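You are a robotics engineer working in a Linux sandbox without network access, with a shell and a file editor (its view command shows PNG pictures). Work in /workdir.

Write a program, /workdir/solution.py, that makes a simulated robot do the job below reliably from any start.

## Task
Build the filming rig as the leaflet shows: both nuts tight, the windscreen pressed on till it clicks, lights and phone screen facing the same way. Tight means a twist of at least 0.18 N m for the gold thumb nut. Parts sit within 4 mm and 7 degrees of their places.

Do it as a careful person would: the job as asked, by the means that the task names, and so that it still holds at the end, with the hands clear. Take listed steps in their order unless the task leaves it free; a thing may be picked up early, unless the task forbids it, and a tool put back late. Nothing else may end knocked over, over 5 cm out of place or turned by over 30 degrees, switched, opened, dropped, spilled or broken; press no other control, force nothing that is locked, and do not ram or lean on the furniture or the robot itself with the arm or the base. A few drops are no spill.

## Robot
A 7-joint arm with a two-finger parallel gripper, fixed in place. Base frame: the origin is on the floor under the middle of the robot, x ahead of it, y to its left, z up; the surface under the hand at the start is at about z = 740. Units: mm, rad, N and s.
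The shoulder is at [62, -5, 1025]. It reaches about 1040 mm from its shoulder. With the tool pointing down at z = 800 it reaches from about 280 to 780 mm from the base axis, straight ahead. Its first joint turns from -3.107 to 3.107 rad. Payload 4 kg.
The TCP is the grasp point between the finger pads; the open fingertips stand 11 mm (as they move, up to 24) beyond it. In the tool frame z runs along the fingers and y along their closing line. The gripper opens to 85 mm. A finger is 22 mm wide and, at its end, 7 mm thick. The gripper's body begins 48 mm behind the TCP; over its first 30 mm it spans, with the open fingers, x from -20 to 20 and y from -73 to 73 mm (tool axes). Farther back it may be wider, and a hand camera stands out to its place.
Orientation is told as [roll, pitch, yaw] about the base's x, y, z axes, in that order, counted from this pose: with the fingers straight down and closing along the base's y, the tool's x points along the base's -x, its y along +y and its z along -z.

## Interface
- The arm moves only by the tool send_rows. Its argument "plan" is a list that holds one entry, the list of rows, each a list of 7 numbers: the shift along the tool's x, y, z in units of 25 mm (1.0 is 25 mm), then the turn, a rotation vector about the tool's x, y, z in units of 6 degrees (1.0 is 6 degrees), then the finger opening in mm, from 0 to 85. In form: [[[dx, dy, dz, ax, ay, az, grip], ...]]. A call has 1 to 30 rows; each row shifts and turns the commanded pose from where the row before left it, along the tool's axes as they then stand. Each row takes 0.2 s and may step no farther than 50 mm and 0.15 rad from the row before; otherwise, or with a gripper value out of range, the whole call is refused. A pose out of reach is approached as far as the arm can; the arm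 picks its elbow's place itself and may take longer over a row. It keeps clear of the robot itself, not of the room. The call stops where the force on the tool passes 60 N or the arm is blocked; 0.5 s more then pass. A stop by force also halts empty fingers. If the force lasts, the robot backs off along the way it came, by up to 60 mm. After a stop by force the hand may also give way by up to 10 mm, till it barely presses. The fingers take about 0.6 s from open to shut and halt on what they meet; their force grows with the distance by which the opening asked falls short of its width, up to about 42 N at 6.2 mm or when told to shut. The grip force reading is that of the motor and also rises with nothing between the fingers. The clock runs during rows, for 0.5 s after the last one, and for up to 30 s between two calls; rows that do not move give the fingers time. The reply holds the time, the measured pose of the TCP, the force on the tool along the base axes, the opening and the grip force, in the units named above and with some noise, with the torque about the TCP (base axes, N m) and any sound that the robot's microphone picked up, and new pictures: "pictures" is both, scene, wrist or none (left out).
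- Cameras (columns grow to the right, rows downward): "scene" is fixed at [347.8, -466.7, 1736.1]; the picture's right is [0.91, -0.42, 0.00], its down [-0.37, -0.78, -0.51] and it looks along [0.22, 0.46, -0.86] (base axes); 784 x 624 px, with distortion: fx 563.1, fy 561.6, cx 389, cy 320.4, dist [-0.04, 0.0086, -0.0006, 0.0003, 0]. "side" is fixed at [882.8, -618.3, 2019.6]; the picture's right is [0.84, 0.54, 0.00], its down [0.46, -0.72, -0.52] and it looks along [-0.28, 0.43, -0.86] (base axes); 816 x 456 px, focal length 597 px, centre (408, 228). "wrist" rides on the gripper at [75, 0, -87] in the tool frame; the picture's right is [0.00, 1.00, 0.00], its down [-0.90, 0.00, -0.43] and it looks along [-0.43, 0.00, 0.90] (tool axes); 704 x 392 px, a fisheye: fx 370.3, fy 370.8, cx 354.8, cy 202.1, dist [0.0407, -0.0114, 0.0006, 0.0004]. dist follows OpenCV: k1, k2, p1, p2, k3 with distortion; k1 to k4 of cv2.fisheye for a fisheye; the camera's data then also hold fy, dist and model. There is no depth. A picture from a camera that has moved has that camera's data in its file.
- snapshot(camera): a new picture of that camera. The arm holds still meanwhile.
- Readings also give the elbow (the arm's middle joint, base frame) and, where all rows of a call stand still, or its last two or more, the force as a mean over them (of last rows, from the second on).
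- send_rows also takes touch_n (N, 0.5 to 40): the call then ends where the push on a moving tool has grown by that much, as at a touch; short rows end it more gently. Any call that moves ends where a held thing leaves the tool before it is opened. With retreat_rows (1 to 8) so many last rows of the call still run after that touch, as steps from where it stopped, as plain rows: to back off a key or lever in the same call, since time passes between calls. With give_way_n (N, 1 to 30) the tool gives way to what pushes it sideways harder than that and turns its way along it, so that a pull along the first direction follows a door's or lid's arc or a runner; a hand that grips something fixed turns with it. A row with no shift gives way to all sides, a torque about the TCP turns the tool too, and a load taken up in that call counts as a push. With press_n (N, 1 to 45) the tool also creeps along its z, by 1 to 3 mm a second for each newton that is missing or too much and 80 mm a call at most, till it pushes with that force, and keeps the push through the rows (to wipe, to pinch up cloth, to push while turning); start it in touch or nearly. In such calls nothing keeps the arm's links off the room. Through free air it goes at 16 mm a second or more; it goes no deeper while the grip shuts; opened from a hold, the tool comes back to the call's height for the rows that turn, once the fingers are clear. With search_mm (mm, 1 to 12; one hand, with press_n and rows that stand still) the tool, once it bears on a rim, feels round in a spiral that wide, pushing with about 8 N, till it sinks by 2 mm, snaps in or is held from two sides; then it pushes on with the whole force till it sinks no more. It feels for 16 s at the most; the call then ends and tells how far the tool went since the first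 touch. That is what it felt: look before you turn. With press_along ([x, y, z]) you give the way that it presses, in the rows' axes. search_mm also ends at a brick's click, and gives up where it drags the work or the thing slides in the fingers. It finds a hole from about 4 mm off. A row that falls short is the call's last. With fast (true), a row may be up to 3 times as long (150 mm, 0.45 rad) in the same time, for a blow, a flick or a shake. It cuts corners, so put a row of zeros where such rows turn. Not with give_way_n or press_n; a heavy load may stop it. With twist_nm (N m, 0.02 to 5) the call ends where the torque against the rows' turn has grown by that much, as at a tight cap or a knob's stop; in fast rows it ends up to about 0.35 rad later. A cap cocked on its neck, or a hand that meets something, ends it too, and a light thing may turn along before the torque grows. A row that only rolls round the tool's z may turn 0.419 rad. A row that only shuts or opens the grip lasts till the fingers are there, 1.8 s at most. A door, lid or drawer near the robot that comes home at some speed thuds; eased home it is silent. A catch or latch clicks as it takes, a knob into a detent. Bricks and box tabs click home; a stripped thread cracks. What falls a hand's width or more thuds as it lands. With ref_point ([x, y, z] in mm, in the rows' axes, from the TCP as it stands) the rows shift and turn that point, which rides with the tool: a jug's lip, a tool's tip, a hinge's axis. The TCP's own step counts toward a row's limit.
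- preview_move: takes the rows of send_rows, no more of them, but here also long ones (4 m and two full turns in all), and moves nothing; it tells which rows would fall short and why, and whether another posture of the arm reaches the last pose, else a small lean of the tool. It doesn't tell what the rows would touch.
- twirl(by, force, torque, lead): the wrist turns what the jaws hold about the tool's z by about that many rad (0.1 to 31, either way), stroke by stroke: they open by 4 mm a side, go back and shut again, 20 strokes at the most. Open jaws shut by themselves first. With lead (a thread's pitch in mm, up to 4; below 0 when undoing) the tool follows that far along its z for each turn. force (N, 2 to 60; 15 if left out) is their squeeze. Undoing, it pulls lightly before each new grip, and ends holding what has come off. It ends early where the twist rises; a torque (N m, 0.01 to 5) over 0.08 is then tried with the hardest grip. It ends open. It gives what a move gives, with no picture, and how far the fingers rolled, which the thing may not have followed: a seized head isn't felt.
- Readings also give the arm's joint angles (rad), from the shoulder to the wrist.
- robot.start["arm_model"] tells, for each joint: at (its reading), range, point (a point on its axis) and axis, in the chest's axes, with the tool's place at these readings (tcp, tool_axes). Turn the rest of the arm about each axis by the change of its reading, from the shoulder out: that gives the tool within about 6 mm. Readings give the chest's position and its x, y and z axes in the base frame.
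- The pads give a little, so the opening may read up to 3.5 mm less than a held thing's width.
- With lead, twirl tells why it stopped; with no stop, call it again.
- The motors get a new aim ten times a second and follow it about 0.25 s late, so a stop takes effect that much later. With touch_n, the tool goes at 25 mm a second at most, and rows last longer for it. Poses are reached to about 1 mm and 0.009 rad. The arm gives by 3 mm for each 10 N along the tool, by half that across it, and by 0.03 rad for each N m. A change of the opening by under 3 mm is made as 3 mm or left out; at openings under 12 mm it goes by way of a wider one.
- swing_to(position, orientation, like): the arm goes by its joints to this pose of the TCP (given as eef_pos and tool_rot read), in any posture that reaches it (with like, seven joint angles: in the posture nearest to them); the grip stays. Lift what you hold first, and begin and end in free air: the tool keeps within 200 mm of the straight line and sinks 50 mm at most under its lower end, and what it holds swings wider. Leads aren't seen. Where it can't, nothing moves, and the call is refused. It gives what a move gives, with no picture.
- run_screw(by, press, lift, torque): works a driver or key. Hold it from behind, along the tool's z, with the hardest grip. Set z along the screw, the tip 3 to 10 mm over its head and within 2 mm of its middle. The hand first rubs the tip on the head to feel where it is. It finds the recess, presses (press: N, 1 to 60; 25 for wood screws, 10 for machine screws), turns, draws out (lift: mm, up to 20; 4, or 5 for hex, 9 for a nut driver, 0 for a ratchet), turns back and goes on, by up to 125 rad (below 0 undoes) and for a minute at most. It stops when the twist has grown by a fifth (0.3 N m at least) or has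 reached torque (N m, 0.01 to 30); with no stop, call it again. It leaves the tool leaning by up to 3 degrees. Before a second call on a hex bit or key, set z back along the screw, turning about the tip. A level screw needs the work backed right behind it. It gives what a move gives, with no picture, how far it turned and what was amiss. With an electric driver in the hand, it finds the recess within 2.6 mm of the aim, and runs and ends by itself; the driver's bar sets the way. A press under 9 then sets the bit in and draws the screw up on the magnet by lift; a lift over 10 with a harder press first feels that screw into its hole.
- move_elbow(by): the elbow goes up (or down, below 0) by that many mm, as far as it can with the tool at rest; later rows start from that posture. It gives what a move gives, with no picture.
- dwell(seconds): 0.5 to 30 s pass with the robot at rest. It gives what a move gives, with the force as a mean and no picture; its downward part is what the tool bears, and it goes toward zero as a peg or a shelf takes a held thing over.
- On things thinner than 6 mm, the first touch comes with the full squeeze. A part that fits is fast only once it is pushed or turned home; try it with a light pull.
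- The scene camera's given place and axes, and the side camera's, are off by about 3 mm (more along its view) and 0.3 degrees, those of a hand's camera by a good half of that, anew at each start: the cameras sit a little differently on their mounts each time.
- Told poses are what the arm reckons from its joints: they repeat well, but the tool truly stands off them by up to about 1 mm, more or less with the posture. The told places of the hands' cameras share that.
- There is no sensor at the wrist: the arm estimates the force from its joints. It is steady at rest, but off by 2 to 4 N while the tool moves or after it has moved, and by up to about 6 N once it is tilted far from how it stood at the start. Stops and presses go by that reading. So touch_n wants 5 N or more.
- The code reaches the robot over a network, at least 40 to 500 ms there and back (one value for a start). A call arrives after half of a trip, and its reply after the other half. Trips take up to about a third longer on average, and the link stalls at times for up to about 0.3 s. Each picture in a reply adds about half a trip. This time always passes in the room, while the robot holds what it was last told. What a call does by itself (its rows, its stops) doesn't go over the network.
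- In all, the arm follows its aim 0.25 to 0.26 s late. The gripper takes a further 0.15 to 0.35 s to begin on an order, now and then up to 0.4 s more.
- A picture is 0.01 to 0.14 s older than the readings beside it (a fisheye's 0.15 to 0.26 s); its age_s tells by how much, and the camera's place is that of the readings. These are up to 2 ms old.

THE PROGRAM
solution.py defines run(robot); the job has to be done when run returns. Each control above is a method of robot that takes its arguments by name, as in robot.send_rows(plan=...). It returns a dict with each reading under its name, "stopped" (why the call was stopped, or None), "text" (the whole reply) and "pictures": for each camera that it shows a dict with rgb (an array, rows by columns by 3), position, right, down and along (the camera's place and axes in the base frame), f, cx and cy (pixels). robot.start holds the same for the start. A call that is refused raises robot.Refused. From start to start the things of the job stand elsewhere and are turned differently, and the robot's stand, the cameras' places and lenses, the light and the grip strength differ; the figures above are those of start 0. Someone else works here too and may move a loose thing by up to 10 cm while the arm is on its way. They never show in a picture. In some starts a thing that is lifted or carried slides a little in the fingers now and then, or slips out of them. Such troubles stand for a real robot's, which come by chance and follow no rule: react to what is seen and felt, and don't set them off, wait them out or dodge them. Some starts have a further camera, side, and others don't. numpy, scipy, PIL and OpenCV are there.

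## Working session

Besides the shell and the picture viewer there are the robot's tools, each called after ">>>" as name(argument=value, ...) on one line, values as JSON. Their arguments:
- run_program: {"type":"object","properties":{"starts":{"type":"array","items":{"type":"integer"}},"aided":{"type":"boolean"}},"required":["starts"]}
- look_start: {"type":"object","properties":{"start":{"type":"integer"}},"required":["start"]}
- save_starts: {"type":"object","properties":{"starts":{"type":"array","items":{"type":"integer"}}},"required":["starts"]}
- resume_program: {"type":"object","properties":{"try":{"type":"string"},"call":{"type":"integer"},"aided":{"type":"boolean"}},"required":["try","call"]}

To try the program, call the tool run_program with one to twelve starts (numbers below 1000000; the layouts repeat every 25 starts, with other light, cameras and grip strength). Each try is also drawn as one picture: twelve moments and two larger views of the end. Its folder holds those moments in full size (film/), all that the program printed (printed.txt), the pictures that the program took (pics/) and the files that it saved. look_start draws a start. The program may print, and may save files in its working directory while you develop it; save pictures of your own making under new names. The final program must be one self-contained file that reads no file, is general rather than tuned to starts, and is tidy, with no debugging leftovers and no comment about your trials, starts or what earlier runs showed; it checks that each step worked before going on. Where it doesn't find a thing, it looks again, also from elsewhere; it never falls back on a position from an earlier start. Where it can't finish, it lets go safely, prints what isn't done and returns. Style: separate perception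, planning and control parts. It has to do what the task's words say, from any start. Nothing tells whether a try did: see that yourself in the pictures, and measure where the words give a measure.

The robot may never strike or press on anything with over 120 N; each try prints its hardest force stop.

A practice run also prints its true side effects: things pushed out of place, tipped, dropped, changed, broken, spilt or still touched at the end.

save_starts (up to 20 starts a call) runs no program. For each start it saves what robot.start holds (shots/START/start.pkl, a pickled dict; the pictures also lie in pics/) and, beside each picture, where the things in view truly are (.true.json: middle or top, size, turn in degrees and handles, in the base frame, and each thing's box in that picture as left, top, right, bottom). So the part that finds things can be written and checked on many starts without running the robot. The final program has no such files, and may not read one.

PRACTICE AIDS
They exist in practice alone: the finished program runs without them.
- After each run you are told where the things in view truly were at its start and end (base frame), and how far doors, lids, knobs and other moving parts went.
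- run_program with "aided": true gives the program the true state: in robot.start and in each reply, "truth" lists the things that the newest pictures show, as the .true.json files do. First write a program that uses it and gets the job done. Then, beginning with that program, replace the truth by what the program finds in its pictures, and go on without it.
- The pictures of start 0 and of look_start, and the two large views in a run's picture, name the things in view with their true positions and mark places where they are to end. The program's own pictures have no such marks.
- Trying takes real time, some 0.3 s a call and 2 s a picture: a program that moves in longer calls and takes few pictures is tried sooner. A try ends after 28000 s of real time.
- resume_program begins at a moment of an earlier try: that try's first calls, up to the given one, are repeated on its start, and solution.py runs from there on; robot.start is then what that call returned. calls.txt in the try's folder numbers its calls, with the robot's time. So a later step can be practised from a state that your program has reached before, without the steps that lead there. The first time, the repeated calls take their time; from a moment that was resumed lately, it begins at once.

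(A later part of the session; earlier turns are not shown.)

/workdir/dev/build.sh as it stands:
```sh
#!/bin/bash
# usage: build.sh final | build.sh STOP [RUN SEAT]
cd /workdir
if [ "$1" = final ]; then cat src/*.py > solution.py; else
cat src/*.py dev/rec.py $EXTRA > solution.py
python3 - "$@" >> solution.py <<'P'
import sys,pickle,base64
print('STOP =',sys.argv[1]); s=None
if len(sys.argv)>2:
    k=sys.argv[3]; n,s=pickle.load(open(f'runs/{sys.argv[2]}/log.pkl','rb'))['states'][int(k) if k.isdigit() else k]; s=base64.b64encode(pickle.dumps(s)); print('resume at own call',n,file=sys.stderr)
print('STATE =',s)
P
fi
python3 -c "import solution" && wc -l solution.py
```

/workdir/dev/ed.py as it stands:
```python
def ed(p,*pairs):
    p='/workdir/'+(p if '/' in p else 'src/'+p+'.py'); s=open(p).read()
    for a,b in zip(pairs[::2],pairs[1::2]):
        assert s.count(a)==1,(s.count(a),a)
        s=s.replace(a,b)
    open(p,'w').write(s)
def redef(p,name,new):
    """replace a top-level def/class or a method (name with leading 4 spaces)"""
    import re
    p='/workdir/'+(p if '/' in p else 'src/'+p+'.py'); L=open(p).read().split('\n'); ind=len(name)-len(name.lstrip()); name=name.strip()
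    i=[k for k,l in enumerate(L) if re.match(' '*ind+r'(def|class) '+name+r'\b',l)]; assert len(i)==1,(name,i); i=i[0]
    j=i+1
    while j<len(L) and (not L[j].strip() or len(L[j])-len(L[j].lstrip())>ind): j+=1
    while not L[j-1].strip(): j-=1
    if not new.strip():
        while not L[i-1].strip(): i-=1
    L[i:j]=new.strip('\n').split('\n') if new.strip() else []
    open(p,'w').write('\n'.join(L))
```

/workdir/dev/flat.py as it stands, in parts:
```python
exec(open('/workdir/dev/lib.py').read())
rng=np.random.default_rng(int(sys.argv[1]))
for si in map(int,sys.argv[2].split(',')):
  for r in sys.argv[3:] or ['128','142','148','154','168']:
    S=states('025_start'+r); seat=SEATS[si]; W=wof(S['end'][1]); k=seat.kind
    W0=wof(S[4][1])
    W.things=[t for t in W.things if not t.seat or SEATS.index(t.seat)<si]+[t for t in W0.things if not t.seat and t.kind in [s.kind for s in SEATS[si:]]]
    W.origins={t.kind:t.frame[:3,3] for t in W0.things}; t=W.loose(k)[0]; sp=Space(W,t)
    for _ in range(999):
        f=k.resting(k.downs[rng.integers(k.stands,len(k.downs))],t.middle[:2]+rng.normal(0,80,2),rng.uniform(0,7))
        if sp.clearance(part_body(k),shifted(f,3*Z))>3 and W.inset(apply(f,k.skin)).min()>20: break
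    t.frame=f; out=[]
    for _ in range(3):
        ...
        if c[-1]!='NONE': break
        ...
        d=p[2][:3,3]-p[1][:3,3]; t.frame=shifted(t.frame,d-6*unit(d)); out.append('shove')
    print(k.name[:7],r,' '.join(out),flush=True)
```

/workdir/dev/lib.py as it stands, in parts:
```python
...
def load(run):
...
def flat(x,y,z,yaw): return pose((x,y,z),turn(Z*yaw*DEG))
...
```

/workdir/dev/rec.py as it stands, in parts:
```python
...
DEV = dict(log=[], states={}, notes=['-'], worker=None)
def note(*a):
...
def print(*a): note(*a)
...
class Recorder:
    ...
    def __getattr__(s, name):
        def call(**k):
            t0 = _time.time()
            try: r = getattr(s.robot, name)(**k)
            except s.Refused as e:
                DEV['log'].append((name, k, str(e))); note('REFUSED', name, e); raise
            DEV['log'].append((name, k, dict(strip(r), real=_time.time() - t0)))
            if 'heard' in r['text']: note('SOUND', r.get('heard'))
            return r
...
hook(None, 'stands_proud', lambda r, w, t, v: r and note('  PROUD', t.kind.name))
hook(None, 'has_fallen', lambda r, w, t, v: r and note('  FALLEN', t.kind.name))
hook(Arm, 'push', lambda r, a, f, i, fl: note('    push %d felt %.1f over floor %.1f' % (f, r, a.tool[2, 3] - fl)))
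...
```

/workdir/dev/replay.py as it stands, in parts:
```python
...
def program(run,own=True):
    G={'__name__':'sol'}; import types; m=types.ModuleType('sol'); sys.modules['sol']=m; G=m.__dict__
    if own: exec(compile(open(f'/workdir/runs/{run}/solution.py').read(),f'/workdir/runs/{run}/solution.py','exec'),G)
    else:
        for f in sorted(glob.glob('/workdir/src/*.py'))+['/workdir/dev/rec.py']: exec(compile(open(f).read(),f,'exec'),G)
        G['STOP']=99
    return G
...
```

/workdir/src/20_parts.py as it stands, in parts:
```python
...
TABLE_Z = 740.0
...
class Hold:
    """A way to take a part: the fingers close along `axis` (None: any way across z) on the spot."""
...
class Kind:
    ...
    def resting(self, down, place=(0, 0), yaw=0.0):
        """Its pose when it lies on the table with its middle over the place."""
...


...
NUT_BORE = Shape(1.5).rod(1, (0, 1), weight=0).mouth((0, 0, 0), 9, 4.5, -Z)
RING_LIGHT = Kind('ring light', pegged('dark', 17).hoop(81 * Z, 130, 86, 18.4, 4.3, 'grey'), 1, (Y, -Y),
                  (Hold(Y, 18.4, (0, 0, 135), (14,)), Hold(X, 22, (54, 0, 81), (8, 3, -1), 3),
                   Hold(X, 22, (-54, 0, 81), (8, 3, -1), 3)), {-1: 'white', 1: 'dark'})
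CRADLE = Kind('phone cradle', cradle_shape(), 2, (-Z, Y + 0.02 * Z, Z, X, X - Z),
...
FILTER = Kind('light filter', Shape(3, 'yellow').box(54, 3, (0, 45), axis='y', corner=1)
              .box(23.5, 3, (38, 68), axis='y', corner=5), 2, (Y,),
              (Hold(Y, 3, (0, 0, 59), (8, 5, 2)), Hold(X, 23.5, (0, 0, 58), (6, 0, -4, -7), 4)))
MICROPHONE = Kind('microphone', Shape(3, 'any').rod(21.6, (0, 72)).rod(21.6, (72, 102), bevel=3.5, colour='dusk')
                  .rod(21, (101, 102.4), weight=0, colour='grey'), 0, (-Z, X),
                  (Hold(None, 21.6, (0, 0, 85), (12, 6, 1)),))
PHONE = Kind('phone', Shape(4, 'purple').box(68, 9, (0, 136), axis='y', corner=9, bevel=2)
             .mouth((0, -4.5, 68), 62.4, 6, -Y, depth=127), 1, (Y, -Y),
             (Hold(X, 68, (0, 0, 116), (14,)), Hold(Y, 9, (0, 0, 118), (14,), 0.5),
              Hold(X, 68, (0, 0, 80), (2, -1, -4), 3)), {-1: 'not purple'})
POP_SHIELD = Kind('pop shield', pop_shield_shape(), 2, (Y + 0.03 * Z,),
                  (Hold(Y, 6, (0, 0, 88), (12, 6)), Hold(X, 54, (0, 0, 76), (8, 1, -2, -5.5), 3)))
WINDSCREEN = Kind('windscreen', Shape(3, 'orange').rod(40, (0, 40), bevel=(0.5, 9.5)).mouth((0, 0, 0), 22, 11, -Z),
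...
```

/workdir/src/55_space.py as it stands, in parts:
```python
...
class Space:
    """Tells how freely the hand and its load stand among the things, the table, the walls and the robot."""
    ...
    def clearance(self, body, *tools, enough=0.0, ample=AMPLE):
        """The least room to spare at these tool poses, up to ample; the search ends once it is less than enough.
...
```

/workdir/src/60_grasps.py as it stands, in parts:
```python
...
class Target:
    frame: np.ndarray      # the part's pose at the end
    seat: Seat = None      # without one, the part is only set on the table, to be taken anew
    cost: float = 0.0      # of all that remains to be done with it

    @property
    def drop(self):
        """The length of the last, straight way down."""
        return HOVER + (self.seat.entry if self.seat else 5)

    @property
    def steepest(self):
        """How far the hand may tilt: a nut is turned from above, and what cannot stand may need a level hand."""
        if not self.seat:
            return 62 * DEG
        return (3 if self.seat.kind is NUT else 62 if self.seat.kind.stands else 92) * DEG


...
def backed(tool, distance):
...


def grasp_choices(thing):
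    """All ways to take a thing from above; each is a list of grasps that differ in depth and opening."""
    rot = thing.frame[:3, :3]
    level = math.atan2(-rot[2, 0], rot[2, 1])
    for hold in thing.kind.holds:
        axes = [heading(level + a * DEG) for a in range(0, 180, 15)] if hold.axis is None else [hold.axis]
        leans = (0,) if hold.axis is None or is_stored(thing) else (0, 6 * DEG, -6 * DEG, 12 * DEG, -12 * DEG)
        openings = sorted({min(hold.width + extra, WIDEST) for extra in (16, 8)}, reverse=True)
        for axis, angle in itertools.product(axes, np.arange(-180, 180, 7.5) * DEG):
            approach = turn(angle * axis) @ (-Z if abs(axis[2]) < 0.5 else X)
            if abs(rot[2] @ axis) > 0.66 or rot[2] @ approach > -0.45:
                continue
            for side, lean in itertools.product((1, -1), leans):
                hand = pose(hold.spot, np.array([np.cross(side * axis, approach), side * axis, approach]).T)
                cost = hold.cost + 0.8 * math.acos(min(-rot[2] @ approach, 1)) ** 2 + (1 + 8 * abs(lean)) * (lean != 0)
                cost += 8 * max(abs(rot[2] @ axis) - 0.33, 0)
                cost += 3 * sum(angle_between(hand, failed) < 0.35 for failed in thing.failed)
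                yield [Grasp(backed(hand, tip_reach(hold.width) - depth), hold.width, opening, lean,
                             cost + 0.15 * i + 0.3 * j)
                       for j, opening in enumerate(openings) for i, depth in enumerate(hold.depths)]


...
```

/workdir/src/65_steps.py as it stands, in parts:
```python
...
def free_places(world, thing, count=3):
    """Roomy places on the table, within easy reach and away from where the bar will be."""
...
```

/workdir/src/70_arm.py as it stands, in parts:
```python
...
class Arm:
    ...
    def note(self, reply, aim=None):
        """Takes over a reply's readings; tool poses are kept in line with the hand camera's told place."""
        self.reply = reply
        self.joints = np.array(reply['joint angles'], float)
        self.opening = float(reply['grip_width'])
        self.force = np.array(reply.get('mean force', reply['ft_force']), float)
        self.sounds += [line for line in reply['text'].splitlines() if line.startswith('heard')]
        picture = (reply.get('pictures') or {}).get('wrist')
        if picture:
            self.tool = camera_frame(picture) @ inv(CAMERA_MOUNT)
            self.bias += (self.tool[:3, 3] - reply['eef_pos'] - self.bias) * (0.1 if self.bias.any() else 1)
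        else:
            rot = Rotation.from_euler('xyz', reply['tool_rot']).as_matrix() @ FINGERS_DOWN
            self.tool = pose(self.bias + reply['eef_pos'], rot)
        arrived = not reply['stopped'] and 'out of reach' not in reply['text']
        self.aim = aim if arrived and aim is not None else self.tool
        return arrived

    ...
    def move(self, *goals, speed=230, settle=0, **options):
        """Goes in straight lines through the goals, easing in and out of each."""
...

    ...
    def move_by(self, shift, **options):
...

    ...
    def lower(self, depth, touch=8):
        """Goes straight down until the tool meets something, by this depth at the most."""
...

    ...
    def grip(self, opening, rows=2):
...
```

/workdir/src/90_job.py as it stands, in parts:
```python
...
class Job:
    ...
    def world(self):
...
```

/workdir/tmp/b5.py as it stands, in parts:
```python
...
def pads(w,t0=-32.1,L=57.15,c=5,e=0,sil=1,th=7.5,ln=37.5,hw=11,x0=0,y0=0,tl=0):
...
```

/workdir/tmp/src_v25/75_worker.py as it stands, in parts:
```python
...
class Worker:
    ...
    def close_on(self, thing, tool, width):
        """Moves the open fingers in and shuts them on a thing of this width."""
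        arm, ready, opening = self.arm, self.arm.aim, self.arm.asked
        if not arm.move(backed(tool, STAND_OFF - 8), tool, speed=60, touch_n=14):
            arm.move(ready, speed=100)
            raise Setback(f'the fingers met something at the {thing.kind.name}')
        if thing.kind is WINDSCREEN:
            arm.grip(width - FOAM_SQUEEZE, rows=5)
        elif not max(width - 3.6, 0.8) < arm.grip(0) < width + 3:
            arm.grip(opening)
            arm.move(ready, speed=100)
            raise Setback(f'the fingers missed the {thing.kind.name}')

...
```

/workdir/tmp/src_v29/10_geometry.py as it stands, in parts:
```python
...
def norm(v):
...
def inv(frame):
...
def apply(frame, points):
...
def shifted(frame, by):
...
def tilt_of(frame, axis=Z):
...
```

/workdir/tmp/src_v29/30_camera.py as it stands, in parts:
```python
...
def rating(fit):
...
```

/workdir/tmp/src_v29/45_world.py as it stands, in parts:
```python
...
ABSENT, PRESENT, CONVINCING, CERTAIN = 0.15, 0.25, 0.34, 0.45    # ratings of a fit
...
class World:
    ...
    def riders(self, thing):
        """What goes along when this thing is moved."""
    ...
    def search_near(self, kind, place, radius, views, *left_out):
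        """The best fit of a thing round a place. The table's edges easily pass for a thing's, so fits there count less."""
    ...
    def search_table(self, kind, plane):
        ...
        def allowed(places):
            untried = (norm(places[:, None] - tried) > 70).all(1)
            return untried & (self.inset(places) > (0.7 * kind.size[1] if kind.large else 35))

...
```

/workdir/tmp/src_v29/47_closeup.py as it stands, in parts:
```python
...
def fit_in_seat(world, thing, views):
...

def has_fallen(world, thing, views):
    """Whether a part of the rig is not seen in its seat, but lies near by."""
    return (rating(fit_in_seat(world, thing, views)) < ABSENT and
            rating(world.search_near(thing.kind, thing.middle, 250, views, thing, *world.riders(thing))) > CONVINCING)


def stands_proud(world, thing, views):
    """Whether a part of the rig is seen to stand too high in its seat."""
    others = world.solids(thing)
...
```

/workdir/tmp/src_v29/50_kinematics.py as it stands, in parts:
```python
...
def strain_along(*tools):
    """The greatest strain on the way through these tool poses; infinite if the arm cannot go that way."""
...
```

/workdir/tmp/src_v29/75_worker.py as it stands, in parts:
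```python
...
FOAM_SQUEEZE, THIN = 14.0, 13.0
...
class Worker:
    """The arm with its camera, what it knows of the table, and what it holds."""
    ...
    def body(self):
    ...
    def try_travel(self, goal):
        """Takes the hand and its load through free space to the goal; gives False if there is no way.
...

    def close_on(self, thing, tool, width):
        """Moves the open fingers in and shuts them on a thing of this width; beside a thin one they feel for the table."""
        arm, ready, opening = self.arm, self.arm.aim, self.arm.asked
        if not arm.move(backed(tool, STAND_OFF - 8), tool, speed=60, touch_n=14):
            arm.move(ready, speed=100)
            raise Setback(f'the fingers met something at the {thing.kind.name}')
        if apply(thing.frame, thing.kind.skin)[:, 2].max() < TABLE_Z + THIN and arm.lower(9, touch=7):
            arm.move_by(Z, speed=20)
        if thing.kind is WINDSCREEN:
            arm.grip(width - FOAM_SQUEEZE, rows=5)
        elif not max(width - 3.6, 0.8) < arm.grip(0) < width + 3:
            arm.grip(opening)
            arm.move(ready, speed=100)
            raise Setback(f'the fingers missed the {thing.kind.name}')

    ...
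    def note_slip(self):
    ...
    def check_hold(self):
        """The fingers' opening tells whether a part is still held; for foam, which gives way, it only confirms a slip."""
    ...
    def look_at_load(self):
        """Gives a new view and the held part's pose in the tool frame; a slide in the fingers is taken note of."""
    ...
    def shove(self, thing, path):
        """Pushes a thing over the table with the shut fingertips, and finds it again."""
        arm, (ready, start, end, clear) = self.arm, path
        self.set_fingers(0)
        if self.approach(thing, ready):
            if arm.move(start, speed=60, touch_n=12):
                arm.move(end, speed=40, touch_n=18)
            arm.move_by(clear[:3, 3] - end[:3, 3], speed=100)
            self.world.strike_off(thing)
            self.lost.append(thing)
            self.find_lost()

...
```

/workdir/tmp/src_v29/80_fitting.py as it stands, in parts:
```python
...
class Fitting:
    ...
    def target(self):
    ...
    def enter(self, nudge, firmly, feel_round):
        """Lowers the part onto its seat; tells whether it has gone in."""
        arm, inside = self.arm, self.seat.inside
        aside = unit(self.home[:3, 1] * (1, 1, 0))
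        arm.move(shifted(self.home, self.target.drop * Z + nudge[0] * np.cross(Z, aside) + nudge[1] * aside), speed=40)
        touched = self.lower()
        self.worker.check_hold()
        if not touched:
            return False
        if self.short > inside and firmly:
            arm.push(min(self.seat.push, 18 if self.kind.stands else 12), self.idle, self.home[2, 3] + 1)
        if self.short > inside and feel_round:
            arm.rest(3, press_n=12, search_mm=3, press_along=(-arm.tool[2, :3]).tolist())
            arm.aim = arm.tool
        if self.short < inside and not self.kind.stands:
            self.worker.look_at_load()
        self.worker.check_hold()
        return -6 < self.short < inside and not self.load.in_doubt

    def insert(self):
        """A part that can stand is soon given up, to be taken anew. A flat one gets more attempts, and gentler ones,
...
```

```bash
cd /workdir; export OMP_NUM_THREADS=1 OPENBLAS_NUM_THREADS=1; cp -r src tmp/src_v30; python3 - <<'E'
import sys; sys.path.insert(0,'dev')
from ed import *
ed('20_parts','''    cost: float = 0.0


@dataclass(eq=False)
class Kind:''','''    cost: float = 0.0
    cornered: bool = False  # for a thin part that lies flat: slanting fingers pinch the spot with their lower corners


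@dataclass(eq=False)
class Kind:''',
'''Hold(X, 23.5, (0, 0, 58), (6, 0, -4, -7), 4)))''','''Hold(X, 23.5, (0, 0, 58), (6, 0, -4), 4),
               Hold(X, 23.5, (0, 0, 58), (0,), 4.5, cornered=True)))''',
'''Hold(X, 54, (0, 0, 76), (8, 1, -2, -5.5), 3)))''','''Hold(X, 54, (0, 0, 76), (8, 1, -2), 3),
                   Hold(X, 54, (0, 0, 76), (2, 0), 3.5, cornered=True)))''',
'''18.4, 4.3, 'grey'), 1, (Y, -Y),
                  (Hold(Y''','''18.4, 4.3, 'grey'), 1,
                  (Y, -Y, (0.78, 0, -0.63), (-0.78, 0, -0.63)),
                  (Hold(Y''')
ed('60_grasps','''    for hold in thing.kind.holds:
''','''    for hold in (hold for hold in thing.kind.holds if not hold.cornered or tilt_of(thing.frame) > 1):
''','''                cost = hold.cost + 0.8''','''                hand = shifted(hand, hold.cornered * 11 * np.sign(rot[2] @ hand[:3, 0]) * hand[:3, 0])
                cost = hold.cost + 0.8''')
ed('45_world','''(0.7 * kind.size[1] if kind.large else 35))''','''(0.7 * kind.size[1] if kind.large else 35 * kind.stands))''')
redef('47_closeup','has_fallen','''
def has_fallen(world, thing, views):
    """Whether a part of the rig is plainly not in its seat, or is hardly seen there but lies near by."""
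    fit = fit_in_seat(world, thing, views)
    return rating(fit) < ABSENT and (
        (fit.score < 0.14 and fit.amount > 80)
        or rating(world.search_near(thing.kind, thing.middle, 250, views, thing, *world.riders(thing))) > CONVINCING)
''')
ed('80_fitting','''        if self.short < inside and not self.kind.stands:
            self.worker.look_at_load()
        self.worker.check_hold()
        return -6 < self.short < inside and not self.load.in_doubt
''','''        self.worker.check_hold()
        return self.short < inside and (self.kind.stands or not self.has_given_way()) and self.short > -6

    def has_given_way(self):
        """Whether a flat part, instead of going in, has been pushed back or swung aside between the pads."""
        in_hand = self.worker.look_at_load()[1]
        off = (self.arm.tool @ in_hand - self.target.frame)[:3, 3]
        return self.load.in_doubt and (off[2] > self.seat.inside or norm(off[:2]) > 10)
''')
ed('75_worker','''        """Moves the open fingers in and shuts them on a thing of this width; beside a thin one they feel for the table."""
''','''        """Moves the open fingers in and shuts them on a thing of this width."""
''','''        if apply(thing.frame, thing.kind.skin)[:, 2].max() < TABLE_Z + THIN and arm.lower(9, touch=7):
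            arm.move_by(Z, speed=20)
''','''        self.get_level_with(thing)
''','''    def close_on(self, thing, tool, width):''','''    def get_level_with(self, thing):
        """Beside a thin thing, the fingertips feel for the table and stay just above it."""
        if apply(thing.frame, thing.kind.skin)[:, 2].max() < TABLE_Z + THIN and self.arm.lower(9, touch=7):
            self.arm.move_by(0.8 * Z, speed=20)

    def close_on(self, thing, tool, width):''',
'''                arm.move(end, speed=40, touch_n=18)
''','''                self.get_level_with(thing)
                arm.move_by(end[:3, 3] - start[:3, 3], speed=40, touch_n=18)
''')
ed('dev/rec.py','''            t0 = _time.time()
''','''            t0 = _time.time()
            if len(DEV['log']) > 950: note('CAPPED'); raise KeyboardInterrupt
''')
s=open('dev/flat.py').read().replace("""sys.argv[3:] or ['128','142','148','154','168']""","""sys.argv[3:] or ['029_start203','029_start205','029_start208','029_start210','030_start212','030_start213','030_start215','030_start216']""").replace("'025_start'+r","r").replace("k.name[:7],r,","k.name[:7],r[-3:],")
open('dev/flat.py','w').write(s)
E
(timeout 560 python3 dev/flat.py 1 10,11 > tmp/f1.txt 2>&1 & timeout 560 python3 dev/flat.py 2 7,9,8 > tmp/f2.txt 2>&1; wait); cat tmp/f1.txt tmp/f2.txt | cut -c1-200
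```

```text
light f 203 r736 c6.6 pick37 place53 ->SEAT (0s)
light f 205 r696 c10.0 pick25 place67 ->SEAT (1s)
light f 208 r751 c14.6 pick14 place14 ->90 (1s) c6.6 pick37 place52 ->SEAT (0s)
light f 210 r744 c7.8 pick22 place67 ->SEAT (0s)
light f 212 r419 c9.2 pick22 place66 ->SEAT (0s)
light f 213 r626 c8.9 pick14 place74 ->SEAT (0s)
light f 215 r411 c20.6 pick0 place0 ->90 (1s) c11.0 pick60 place30 ->SEAT (1s)
light f 216 r511 c13.9 pick0 place90 ->SEAT (1s)
pop shi 203 r353 c5.8 pick46 place45 ->SEAT (0s)
pop shi 205 r438 c5.4 pick61 place29 ->SEAT (0s)
pop shi 208 r608 c6.2 pick24 place67 ->SEAT (0s)
pop shi 210 r634 c6.9 pick16 place75 ->SEAT (0s)
pop shi 212 r396 c8.3 pick31 place59 ->SEAT (0s)
pop shi 213 r446 c7.8 pick9 place82 ->SEAT (0s)
pop shi 215 r456 NONE shove r406 c13.7 pick5 place5 ->92 (4s) c6.9 pick61 place30 ->SEAT (1s)
pop shi 216 r505 c15.6 pick9 place9 ->92 (3s) c7.9 pick61 place30 ->SEAT (1s)
ring li 203 r684 c12.3 pick0 place0 ->90 (1s) c5.7 pick45 place43 ->SEAT (0s)
ring li 205 r723 c3.4 pick24 place30 ->SEAT (0s)
ring li 208 r496 c9.5 pick13 place37 ->peg block (0s) c0.2 pick0 place0 ->SEAT (0s)
ring li 210 r753 c6.9 pick24 place23 ->51 (1s) c1.1 pick36 place14 ->SEAT (0s)
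ring li 212 r750 c4.4 pick18 place37 ->SEAT (0s)
ring li 213 r735 c2.7 pick14 place37 ->SEAT (0s)
ring li 215 r732 c5.5 pick23 place23 ->51 (1s) c1.4 pick58 place7 ->SEAT (0s)
ring li 216 r799 c20.8 pick14 place82 ->bar (1s) c0.1 pick0 place0 ->SEAT (0s)
phone 203 r735 c12.7 pick7 place7 ->90 (1s) c5.8 pick30 place60 ->SEAT (0s)
phone 205 r782 c7.3 pick30 place59 ->SEAT (0s)
phone 208 r782 c5.6 pick22 place67 ->SEAT (0s)
phone 210 r694 c8.9 pick0 place90 ->SEAT (0s)
phone 212 r561 c17.0 pick30 place59 ->slotted block (1s) c0.5 pick0 place0 ->SEAT (0s)
phone 213 r895 NONE shove r852 c14.7 pick29 place29 ->90 (1s) c6.7 pick30 place59 ->SEAT (0s)
phone 215 r605 c8.5 pick15 place75 ->SEAT (0s)
phone 216 r487 NONE shove r437 NONE shove r404 NONE shove
microph 203 r718 c6.0 pick7 place16 ->90 (2s) c1.9 pick45 place44 ->SEAT (0s)
microph 205 r539 c6.2 pick15 place21 ->90 (3s) c2.1 pick45 place45 ->SEAT (0s)
microph 208 r768 c6.3 pick21 place14 ->90 (2s) c2.2 pick45 place44 ->SEAT (0s)
microph 210 r838 c2.1 pick37 place52 ->SEAT (0s)
microph 212 r374 c6.1 pick7 place16 ->90 (2s) c2.0 pick45 place44 ->SEAT (0s)
microph 213 r865 c6.9 pick26 place22 ->90 (2s) c2.0 pick45 place45 ->SEAT (0s)
microph 215 r512 c2.9 pick45 place45 ->SEAT (0s)
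microph 216 r706 c6.1 pick7 place16 ->90 (2s) c2.0 pick45 place44 ->SEAT (0s)
```

```bash
cd /workdir; export OMP_NUM_THREADS=1 OPENBLAS_NUM_THREADS=1; python3 - <<'E'
import sys; sys.path.insert(0,'dev')
from ed import *
ed('20_parts','''Hold(X, 68, (0, 0, 80), (2, -1, -4), 3)), {-1: 'not purple'})''','''Hold(X, 68, (0, 0, 80), (2, -1), 3), Hold(X, 68, (0, 0, 72), (2, 0), 3.5, cornered=True)),
             {-1: 'not purple'})''')
import pickle,collections
for r in ('030_start213','030_start220','029_start205'):
    L=pickle.load(open(f'runs/{r}/log.pkl','rb'))['log']; D=collections.Counter();N=collections.Counter()
    for n,k,x in L[1:]:
        if not isinstance(x,str): key=n+('+pic' if x['pictures'] else ''); D[key]+=x['real']; N[key]+=1
    print(r,{k:(N[k],round(v)) for k,v in D.items()})
E
ls -ld --time-style=full-iso runs/030_start2*/film.png | cut -c30-
```

```text
030_start213 {'send_rows+pic': (102, 192), 'swing_to': (53, 150), 'send_rows': (258, 609), 'twirl': (7, 463)}
030_start220 {'send_rows+pic': (404, 739), 'swing_to': (271, 781), 'send_rows': (1139, 3394), 'snapshot+pic': (26, 34), 'twirl': (7, 548)}
029_start205 {'send_rows+pic': (106, 190), 'swing_to': (54, 146), 'send_rows': (251, 519), 'twirl': (6, 469), 'snapshot+pic': (2, 3)}
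511 1970-01-01 00:00:00.000000000 +0000 runs/030_start212/film.png
525 1970-01-01 00:00:00.000000000 +0000 runs/030_start213/film.png
728 1970-01-01 00:00:00.000000000 +0000 runs/030_start214/film.png
985 1970-01-01 00:00:00.000000000 +0000 runs/030_start215/film.png
809 1970-01-01 00:00:00.000000000 +0000 runs/030_start216/film.png
035 1970-01-01 00:00:00.000000000 +0000 runs/030_start217/film.png
742 1970-01-01 00:00:00.000000000 +0000 runs/030_start218/film.png
940 1970-01-01 00:00:00.000000000 +0000 runs/030_start219/film.png
920 1970-01-01 00:00:00.000000000 +0000 runs/030_start220/film.png
```

```bash
cd /workdir; cat > dev/drop.py <<'E'
# dev: lets chosen parts tumble from a little above the table, once each, to practise the recovery
DROPS = {RING_LIGHT, PHONE, FILTER, POP_SHIELD, MICROPHONE}
_take = Worker.take
def _dropping(w, thing, grasp):
    ok = _take(w, thing, grasp)
    if ok and thing.kind in DROPS:
        DROPS.discard(thing.kind); k = thing.kind
        rng = np.random.default_rng(len(DEV['log']))
        for place in free_places(w.world, thing) * 6:
            frame = shifted(k.resting((0, 0.45, -0.9), place, rng.uniform(0, 7)), 15 * Z)
            tool = frame @ inv(w.load.in_hand)
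            if strain_along(tool) < 1 and Space(w.world).clearance(w.body(), tool) > 15 and w.try_travel(tool): break
        w.arm.grip(60); w.arm.move(backed(w.arm.aim, 60)); note('DROPPED', k.name)
        w.note_slip()
    return ok
Worker.take = _dropping
E
sed -i 's/> 950/> 1150/' dev/rec.py; EXTRA=dev/drop.py dev/build.sh 99
```

```text
3156 solution.py
```

>>> run_program(starts=[221,222,223,224,225,226], aided=true)

```text
start 221: the program ran to its end; ended at 2318 s after 754 calls; force stops 0; side effects: none; picture: runs/031_start221/film.png
truly, at the start (base frame, mm): filming rig base middle [570.0, 139.0, 786.0], turned 179.0 degrees; white battery pack middle [420.0, 292.0, 752.0], turned 47.0 degrees; pink rig bar middle [744.0, 108.0, 748.0], turned -89.0 degrees; stand ring light middle [632.0, -340.0, 827.0], turned -177.0 degrees; blue phone cradle middle [720.0, -433.0, 773.0], turned -141.0 degrees; grey fill light middle [781.0, -234.0, 750.0], turned 36.0 degrees; red microphone mount middle [440.0, 7.0, 760.0], turned 123.0 degrees; black pop shield middle [620.0, -70.0, 806.0], turned -177.0 degrees; purple phone middle [627.0, 460.0, 814.0], turned -1.0 degrees; yellow light filter middle [625.0, 390.0, 780.0], turned -1.0 degrees; silver pencil microphone middle [625.0, 344.0, 797.0], turned -1.0 degrees; gold thumb nut middle [697.0, -159.0, 747.0], turned -173.0 degrees; gold thumb nut middle [483.0, -100.0, 747.0], turned 167.0 degrees; orange windscreen middle [718.0, 423.0, 760.0], turned -134.0 degrees; peg block middle [626.0, -205.0, 751.0], turned -87.0 degrees
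truly, at the end (base frame, mm): filming rig base middle [570.0, 139.0, 786.0], turned 179.0 degrees; white battery pack middle [570.0, 139.0, 766.0], turned -1.0 degrees; pink rig bar middle [570.0, 139.0, 814.0], turned 179.0 degrees; stand ring light middle [748.0, 136.0, 887.0], turned 179.0 degrees; blue phone cradle middle [570.0, 139.0, 840.0], turned -1.0 degrees; grey fill light middle [392.0, 143.0, 847.0], turned 179.0 degrees; red microphone mount middle [452.0, 157.0, 837.0], turned 179.0 degrees; black pop shield middle [620.0, -70.0, 806.0], turned -177.0 degrees; purple phone middle [432.0, -297.0, 774.0], turned -33.0 degrees; yellow light filter middle [392.0, 149.0, 876.0], turned -1.0 degrees; silver pencil microphone middle [452.0, 141.0, 889.0], turned -80.0 degrees; gold thumb nut middle [640.0, 138.0, 829.0], turned 174.0 degrees; gold thumb nut middle [500.0, 141.0, 829.0], turned 156.0 degrees; orange windscreen middle [718.0, 423.0, 760.0], turned -134.0 degrees; filming rig leaflet middle [886.0, 159.0, 873.0], turned -87.0 degrees; peg block middle [626.0, -205.0, 751.0], turned -87.0 degrees
[754] Not done: these parts are not fitted: phone (step 6), pop shield (step 7), windscreen (step 7).

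start 222: the program ran to its end; ended at 2405 s after 831 calls; force stops 0; side effects: none; picture: runs/031_start222/film.png
truly, at the start (base frame, mm): filming rig base middle [509.0, 221.0, 786.0], turned 59.0 degrees; white battery pack middle [461.0, 397.0, 752.0], turned -169.0 degrees; pink rig bar middle [734.0, 294.0, 748.0], turned 91.0 degrees; stand ring light middle [736.0, -227.0, 827.0], turned -168.0 degrees; blue phone cradle middle [539.0, 71.0, 773.0], turned -6.0 degrees; grey fill light middle [638.0, -325.0, 751.0], turned 46.0 degrees; red microphone mount middle [567.0, -51.0, 760.0], turned -123.0 degrees; black pop shield middle [680.0, 37.0, 806.0], turned -168.0 degrees; purple phone middle [603.0, 510.0, 814.0], turned 12.0 degrees; yellow light filter middle [617.0, 442.0, 780.0], turned 12.0 degrees; silver pencil microphone middle [626.0, 397.0, 797.0], turned 12.0 degrees; gold thumb nut middle [467.0, -217.0, 747.0], turned 3.0 degrees; gold thumb nut middle [504.0, -98.0, 747.0], turned -128.0 degrees; orange windscreen middle [779.0, 620.0, 760.0], turned -13.0 degrees; peg block middle [708.0, -95.0, 751.0], turned -78.0 degrees
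truly, at the end (base frame, mm): filming rig base middle [522.0, 214.0, 786.0], turned 50.0 degrees; white battery pack middle [522.0, 214.0, 766.0], turned -130.0 degrees; pink rig bar middle [523.0, 214.0, 814.0], turned 50.0 degrees; stand ring light middle [407.0, 78.0, 887.0], turned 50.0 degrees; blue phone cradle middle [523.0, 214.0, 840.0], turned -130.0 degrees; grey fill light middle [638.0, 349.0, 847.0], turned 49.0 degrees; red microphone mount middle [611.0, 294.0, 837.0], turned 50.0 degrees; black pop shield middle [680.0, 37.0, 806.0], turned -168.0 degrees; purple phone middle [490.0, -134.0, 757.0], turned -23.0 degrees; yellow light filter middle [397.0, 356.0, 741.0], turned 21.0 degrees; silver pencil microphone middle [556.0, -167.0, 751.0], turned -118.0 degrees; gold thumb nut middle [567.0, 267.0, 829.0], turned -9.0 degrees; gold thumb nut middle [477.0, 160.0, 829.0], turned 122.0 degrees; orange windscreen middle [397.0, -329.0, 760.0], turned -170.0 degrees; peg block middle [708.0, -95.0, 751.0], turned -78.0 degrees
[831] Not done: these parts are not fitted: microphone (step 6), phone (step 6), light filter (step 6), pop shield (step 7), windscreen (step 7).

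start 223: the program ran to its end; ended at 2459 s after 847 calls; force stops 0; side effects: none; picture: runs/031_start223/film.png
truly, at the start (base frame, mm): filming rig base middle [498.0, 313.0, 786.0], turned -71.0 degrees; white battery pack middle [761.0, 596.0, 752.0], turned 60.0 degrees; pink rig bar middle [695.0, 314.0, 748.0], turned -94.0 degrees; stand ring light middle [653.0, -217.0, 827.0], turned -172.0 degrees; blue phone cradle middle [451.0, -209.0, 773.0], turned 178.0 degrees; grey fill light middle [667.0, -37.0, 780.0], turned -46.0 degrees; red microphone mount middle [369.0, -125.0, 760.0], turned -72.0 degrees; black pop shield middle [615.0, 51.0, 806.0], turned -172.0 degrees; purple phone middle [530.0, 597.0, 814.0], turned -25.0 degrees; yellow light filter middle [500.0, 534.0, 780.0], turned -25.0 degrees; silver pencil microphone middle [480.0, 492.0, 797.0], turned -25.0 degrees; gold thumb nut middle [578.0, 116.0, 747.0], turned -33.0 degrees; gold thumb nut middle [536.0, -138.0, 747.0], turned 162.0 degrees; orange windscreen middle [404.0, 671.0, 760.0], turned -163.0 degrees; peg block middle [634.0, -83.0, 751.0], turned -82.0 degrees
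truly, at the end (base frame, mm): filming rig base middle [483.0, 307.0, 786.0], turned -61.0 degrees; white battery pack middle [483.0, 307.0, 766.0], turned 119.0 degrees; pink rig bar middle [482.0, 307.0, 814.0], turned -61.0 degrees; stand ring light middle [396.0, 463.0, 887.0], turned -61.0 degrees; blue phone cradle middle [482.0, 307.0, 840.0], turned -62.0 degrees; grey fill light middle [568.0, 151.0, 847.0], turned -61.0 degrees; red microphone mount middle [526.0, 196.0, 837.0], turned -61.0 degrees; black pop shield middle [615.0, 51.0, 806.0], turned -172.0 degrees; purple phone middle [483.0, 307.0, 912.0], turned 118.0 degrees; yellow light filter middle [562.0, 148.0, 876.0], turned 119.0 degrees; silver pencil microphone middle [355.0, -277.0, 751.0], turned 126.0 degrees; gold thumb nut middle [449.0, 369.0, 829.0], turned -74.0 degrees; gold thumb nut middle [516.0, 246.0, 829.0], turned 151.0 degrees; orange windscreen middle [404.0, 671.0, 760.0], turned -163.0 degrees; filming rig leaflet middle [862.0, 132.0, 873.0], turned -92.0 degrees; slotted block middle [504.0, 542.0, 752.0], turned 65.0 degrees
[847] Not done: these parts are not fitted: microphone (step 6), pop shield (step 7), windscreen (step 7).

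start 224: the program ran to its end; ended at 2966 s after 1052 calls; force stops 0; side effects: none; picture: runs/031_start224/film.png
truly, at the start (base frame, mm): filming rig base middle [554.0, 40.0, 786.0], turned -90.0 degrees; white battery pack middle [399.0, 107.0, 752.0], turned -23.0 degrees; pink rig bar middle [688.0, 49.0, 748.0], turned -83.0 degrees; stand ring light middle [597.0, -415.0, 827.0], turned 180.0 degrees; blue phone cradle middle [437.0, -20.0, 773.0], turned -98.0 degrees; grey fill light middle [479.0, -397.0, 751.0], turned -70.0 degrees; red microphone mount middle [506.0, -276.0, 760.0], turned 108.0 degrees; black pop shield middle [597.0, -145.0, 806.0], turned 180.0 degrees; purple phone middle [594.0, 367.0, 814.0], turned -13.0 degrees; yellow light filter middle [577.0, 299.0, 780.0], turned -13.0 degrees; silver pencil microphone middle [567.0, 254.0, 797.0], turned -13.0 degrees; gold thumb nut middle [683.0, -223.0, 747.0], turned 90.0 degrees; gold thumb nut middle [531.0, -115.0, 747.0], turned 7.0 degrees; orange windscreen middle [720.0, 318.0, 760.0], turned -114.0 degrees; peg block middle [597.0, -280.0, 751.0], turned -90.0 degrees
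truly, at the end (base frame, mm): filming rig base middle [568.0, 43.0, 786.0], turned -99.0 degrees; white battery pack middle [568.0, 43.0, 766.0], turned -100.0 degrees; pink rig bar middle [568.0, 43.0, 814.0], turned -99.0 degrees; stand ring light middle [539.0, -133.0, 887.0], turned 80.0 degrees; blue phone cradle middle [568.0, 43.0, 840.0], turned -99.0 degrees; grey fill light middle [598.0, 218.0, 847.0], turned 81.0 degrees; red microphone mount middle [603.0, 157.0, 837.0], turned 81.0 degrees; black pop shield middle [597.0, -145.0, 806.0], turned 180.0 degrees; purple phone middle [568.0, 44.0, 912.0], turned -100.0 degrees; yellow light filter middle [645.0, 263.0, 741.0], turned -38.0 degrees; silver pencil microphone middle [588.0, 160.0, 889.0], turned 151.0 degrees; gold thumb nut middle [556.0, -26.0, 829.0], turned 70.0 degrees; gold thumb nut middle [579.0, 112.0, 829.0], turned 15.0 degrees; orange windscreen middle [720.0, 318.0, 760.0], turned -114.0 degrees; slotted block middle [580.0, 308.0, 752.0], turned 77.0 degrees; filming rig leaflet middle [888.0, 36.0, 873.0], turned -90.0 degrees
[1052] Not done: these parts are not fitted: light filter (step 6), pop shield (step 7), windscreen (step 7).

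start 225: the program ran to its end; ended at 1946 s after 719 calls; force stops 0; side effects: none; picture: runs/031_start225/film.png
truly, at the start (base frame, mm): filming rig base middle [517.0, 259.0, 786.0], turned -175.0 degrees; white battery pack middle [485.0, 477.0, 752.0], turned 11.0 degrees; pink rig bar middle [707.0, 115.0, 748.0], turned -87.0 degrees; stand ring light middle [597.0, -315.0, 827.0], turned 180.0 degrees; blue phone cradle middle [460.0, -249.0, 773.0], turned 67.0 degrees; grey fill light middle [493.0, -3.0, 751.0], turned -13.0 degrees; red microphone mount middle [675.0, -370.0, 760.0], turned -108.0 degrees; black pop shield middle [597.0, -45.0, 806.0], turned 180.0 degrees; purple phone middle [602.0, 494.0, 814.0], turned 17.0 degrees; yellow light filter middle [622.0, 427.0, 780.0], turned 17.0 degrees; silver pencil microphone middle [635.0, 383.0, 797.0], turned 17.0 degrees; gold thumb nut middle [660.0, -162.0, 747.0], turned 88.0 degrees; gold thumb nut middle [707.0, -177.0, 747.0], turned -169.0 degrees; orange windscreen middle [654.0, 560.0, 760.0], turned -175.0 degrees; peg block middle [597.0, -180.0, 751.0], turned -90.0 degrees
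truly, at the end (base frame, mm): filming rig base middle [518.0, 259.0, 786.0], turned -175.0 degrees; white battery pack middle [518.0, 259.0, 766.0], turned -175.0 degrees; pink rig bar middle [518.0, 260.0, 814.0], turned -175.0 degrees; stand ring light middle [695.0, 274.0, 887.0], turned -176.0 degrees; blue phone cradle middle [518.0, 260.0, 840.0], turned -176.0 degrees; grey fill light middle [341.0, 246.0, 847.0], turned -177.0 degrees; red microphone mount middle [399.0, 265.0, 837.0], turned -175.0 degrees; black pop shield middle [597.0, -45.0, 806.0], turned 180.0 degrees; purple phone middle [518.0, 260.0, 912.0], turned -176.0 degrees; yellow light filter middle [340.0, 252.0, 876.0], turned 3.0 degrees; silver pencil microphone middle [372.0, -379.0, 751.0], turned -95.0 degrees; gold thumb nut middle [448.0, 253.0, 829.0], turned 83.0 degrees; gold thumb nut middle [587.0, 265.0, 829.0], turned 150.0 degrees; orange windscreen middle [654.0, 560.0, 760.0], turned -175.0 degrees; slotted block middle [619.0, 435.0, 752.0], turned 107.0 degrees; filming rig leaflet middle [872.0, 45.0, 873.0], turned -82.0 degrees
[719] Not done: these parts are not fitted: microphone (step 6), pop shield (step 7), windscreen (step 7).

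start 226: the program ran to its end; ended at 2966 s after 970 calls; force stops 0; side effects: none; picture: runs/031_start226/film.png
truly, at the start (base frame, mm): filming rig base middle [562.0, 214.0, 786.0], turned 79.0 degrees; white battery pack middle [346.0, 356.0, 752.0], turned 6.0 degrees; pink rig bar middle [704.0, 389.0, 748.0], turned 88.0 degrees; stand ring light middle [634.0, -232.0, 827.0], turned 169.0 degrees; blue phone cradle middle [412.0, 29.0, 773.0], turned 23.0 degrees; grey fill light middle [396.0, -76.0, 751.0], turned -84.0 degrees; red microphone mount middle [570.0, -196.0, 760.0], turned 84.0 degrees; black pop shield middle [684.0, 34.0, 806.0], turned 169.0 degrees; purple phone middle [617.0, 526.0, 814.0], turned -16.0 degrees; yellow light filter middle [598.0, 459.0, 780.0], turned -16.0 degrees; silver pencil microphone middle [585.0, 414.0, 797.0], turned -16.0 degrees; gold thumb nut middle [470.0, -238.0, 747.0], turned 151.0 degrees; gold thumb nut middle [447.0, 92.0, 747.0], turned 158.0 degrees; orange windscreen middle [475.0, 368.0, 760.0], turned -14.0 degrees; peg block middle [659.0, -99.0, 751.0], turned -101.0 degrees
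truly, at the end (base frame, mm): filming rig base middle [576.0, 214.0, 786.0], turned 71.0 degrees; white battery pack middle [576.0, 214.0, 766.0], turned 70.0 degrees; pink rig bar middle [576.0, 214.0, 814.0], turned 70.0 degrees; stand ring light middle [516.0, 47.0, 887.0], turned 69.0 degrees; blue phone cradle middle [576.0, 214.0, 840.0], turned 71.0 degrees; grey fill light middle [637.0, 382.0, 847.0], turned 71.0 degrees; red microphone mount middle [630.0, 320.0, 837.0], turned 70.0 degrees; black pop shield middle [684.0, 34.0, 806.0], turned 169.0 degrees; purple phone middle [575.0, 214.0, 912.0], turned 71.0 degrees; yellow light filter middle [643.0, 380.0, 876.0], turned 71.0 degrees; silver pencil microphone middle [403.0, -236.0, 751.0], turned -178.0 degrees; gold thumb nut middle [599.0, 280.0, 829.0], turned 154.0 degrees; gold thumb nut middle [553.0, 148.0, 829.0], turned 156.0 degrees; orange windscreen middle [475.0, 368.0, 760.0], turned -14.0 degrees; filming rig leaflet middle [862.0, 19.0, 873.0], turned -90.0 degrees; peg block middle [659.0, -98.0, 751.0], turned -101.0 degrees
[970] Not done: these parts are not fitted: microphone (step 6), pop shield (step 7), windscreen (step 7).
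```

```bash
cd /workdir; ls; ls runs | tail -12; wc -l src/*; cat dev/brief.sh; cat dev/drop.py
```

```text
__pycache__
dev
pics
runs
shots
shown.pkl
solution.py
src
start0
tmp
030_start215
030_start216
030_start217
030_start218
030_start219
030_start220
031_start221
031_start222
031_start223
031_start224
031_start225
031_start226
    13 src/00_head.py
   277 src/10_geometry.py
   274 src/20_parts.py
   270 src/30_camera.py
   237 src/40_finding.py
   169 src/45_world.py
    85 src/47_closeup.py
   162 src/48_load.py
    62 src/50_kinematics.py
   203 src/55_space.py
   190 src/60_grasps.py
   264 src/65_steps.py
   129 src/70_arm.py
   353 src/75_worker.py
   211 src/80_fitting.py
   140 src/90_job.py
  3039 total
#!/bin/bash
# brief.sh RUN... : only the unusual lines
for r in "$@"; do echo "## $r"; grep -E "Setback|SLIP|SHOWN|CHANGES|REVIEW|SHOVE|PARK|PRESSED|enter False|home False|screwed False|HOOK|PROUD|FALLEN|Traceback|Error|site.*Drag|Not done|SOUND" /workdir/runs/$r/notes.txt | grep -vE "SOUND.*snap" | cut -c1-${W:-120} | head -${N:-30}; done
# dev: lets chosen parts tumble from a little above the table, once each, to practise the recovery
DROPS = {RING_LIGHT, PHONE, FILTER, POP_SHIELD, MICROPHONE}
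_take = Worker.take
def _dropping(w, thing, grasp):
    ok = _take(w, thing, grasp)
    if ok and thing.kind in DROPS:
        DROPS.discard(thing.kind); k = thing.kind
        rng = np.random.default_rng(len(DEV['log']))
        for place in free_places(w.world, thing) * 6:
            frame = shifted(k.resting((0, 0.45, -0.9), place, rng.uniform(0, 7)), 15 * Z)
            tool = frame @ inv(w.load.in_hand)
            if strain_along(tool) < 1 and Space(w.world).clearance(w.body(), tool) > 15 and w.try_travel(tool): break
        w.arm.grip(60); w.arm.move(backed(w.arm.aim, 60)); note('DROPPED', k.name)
        w.note_slip()
    return ok
Worker.take = _dropping
```

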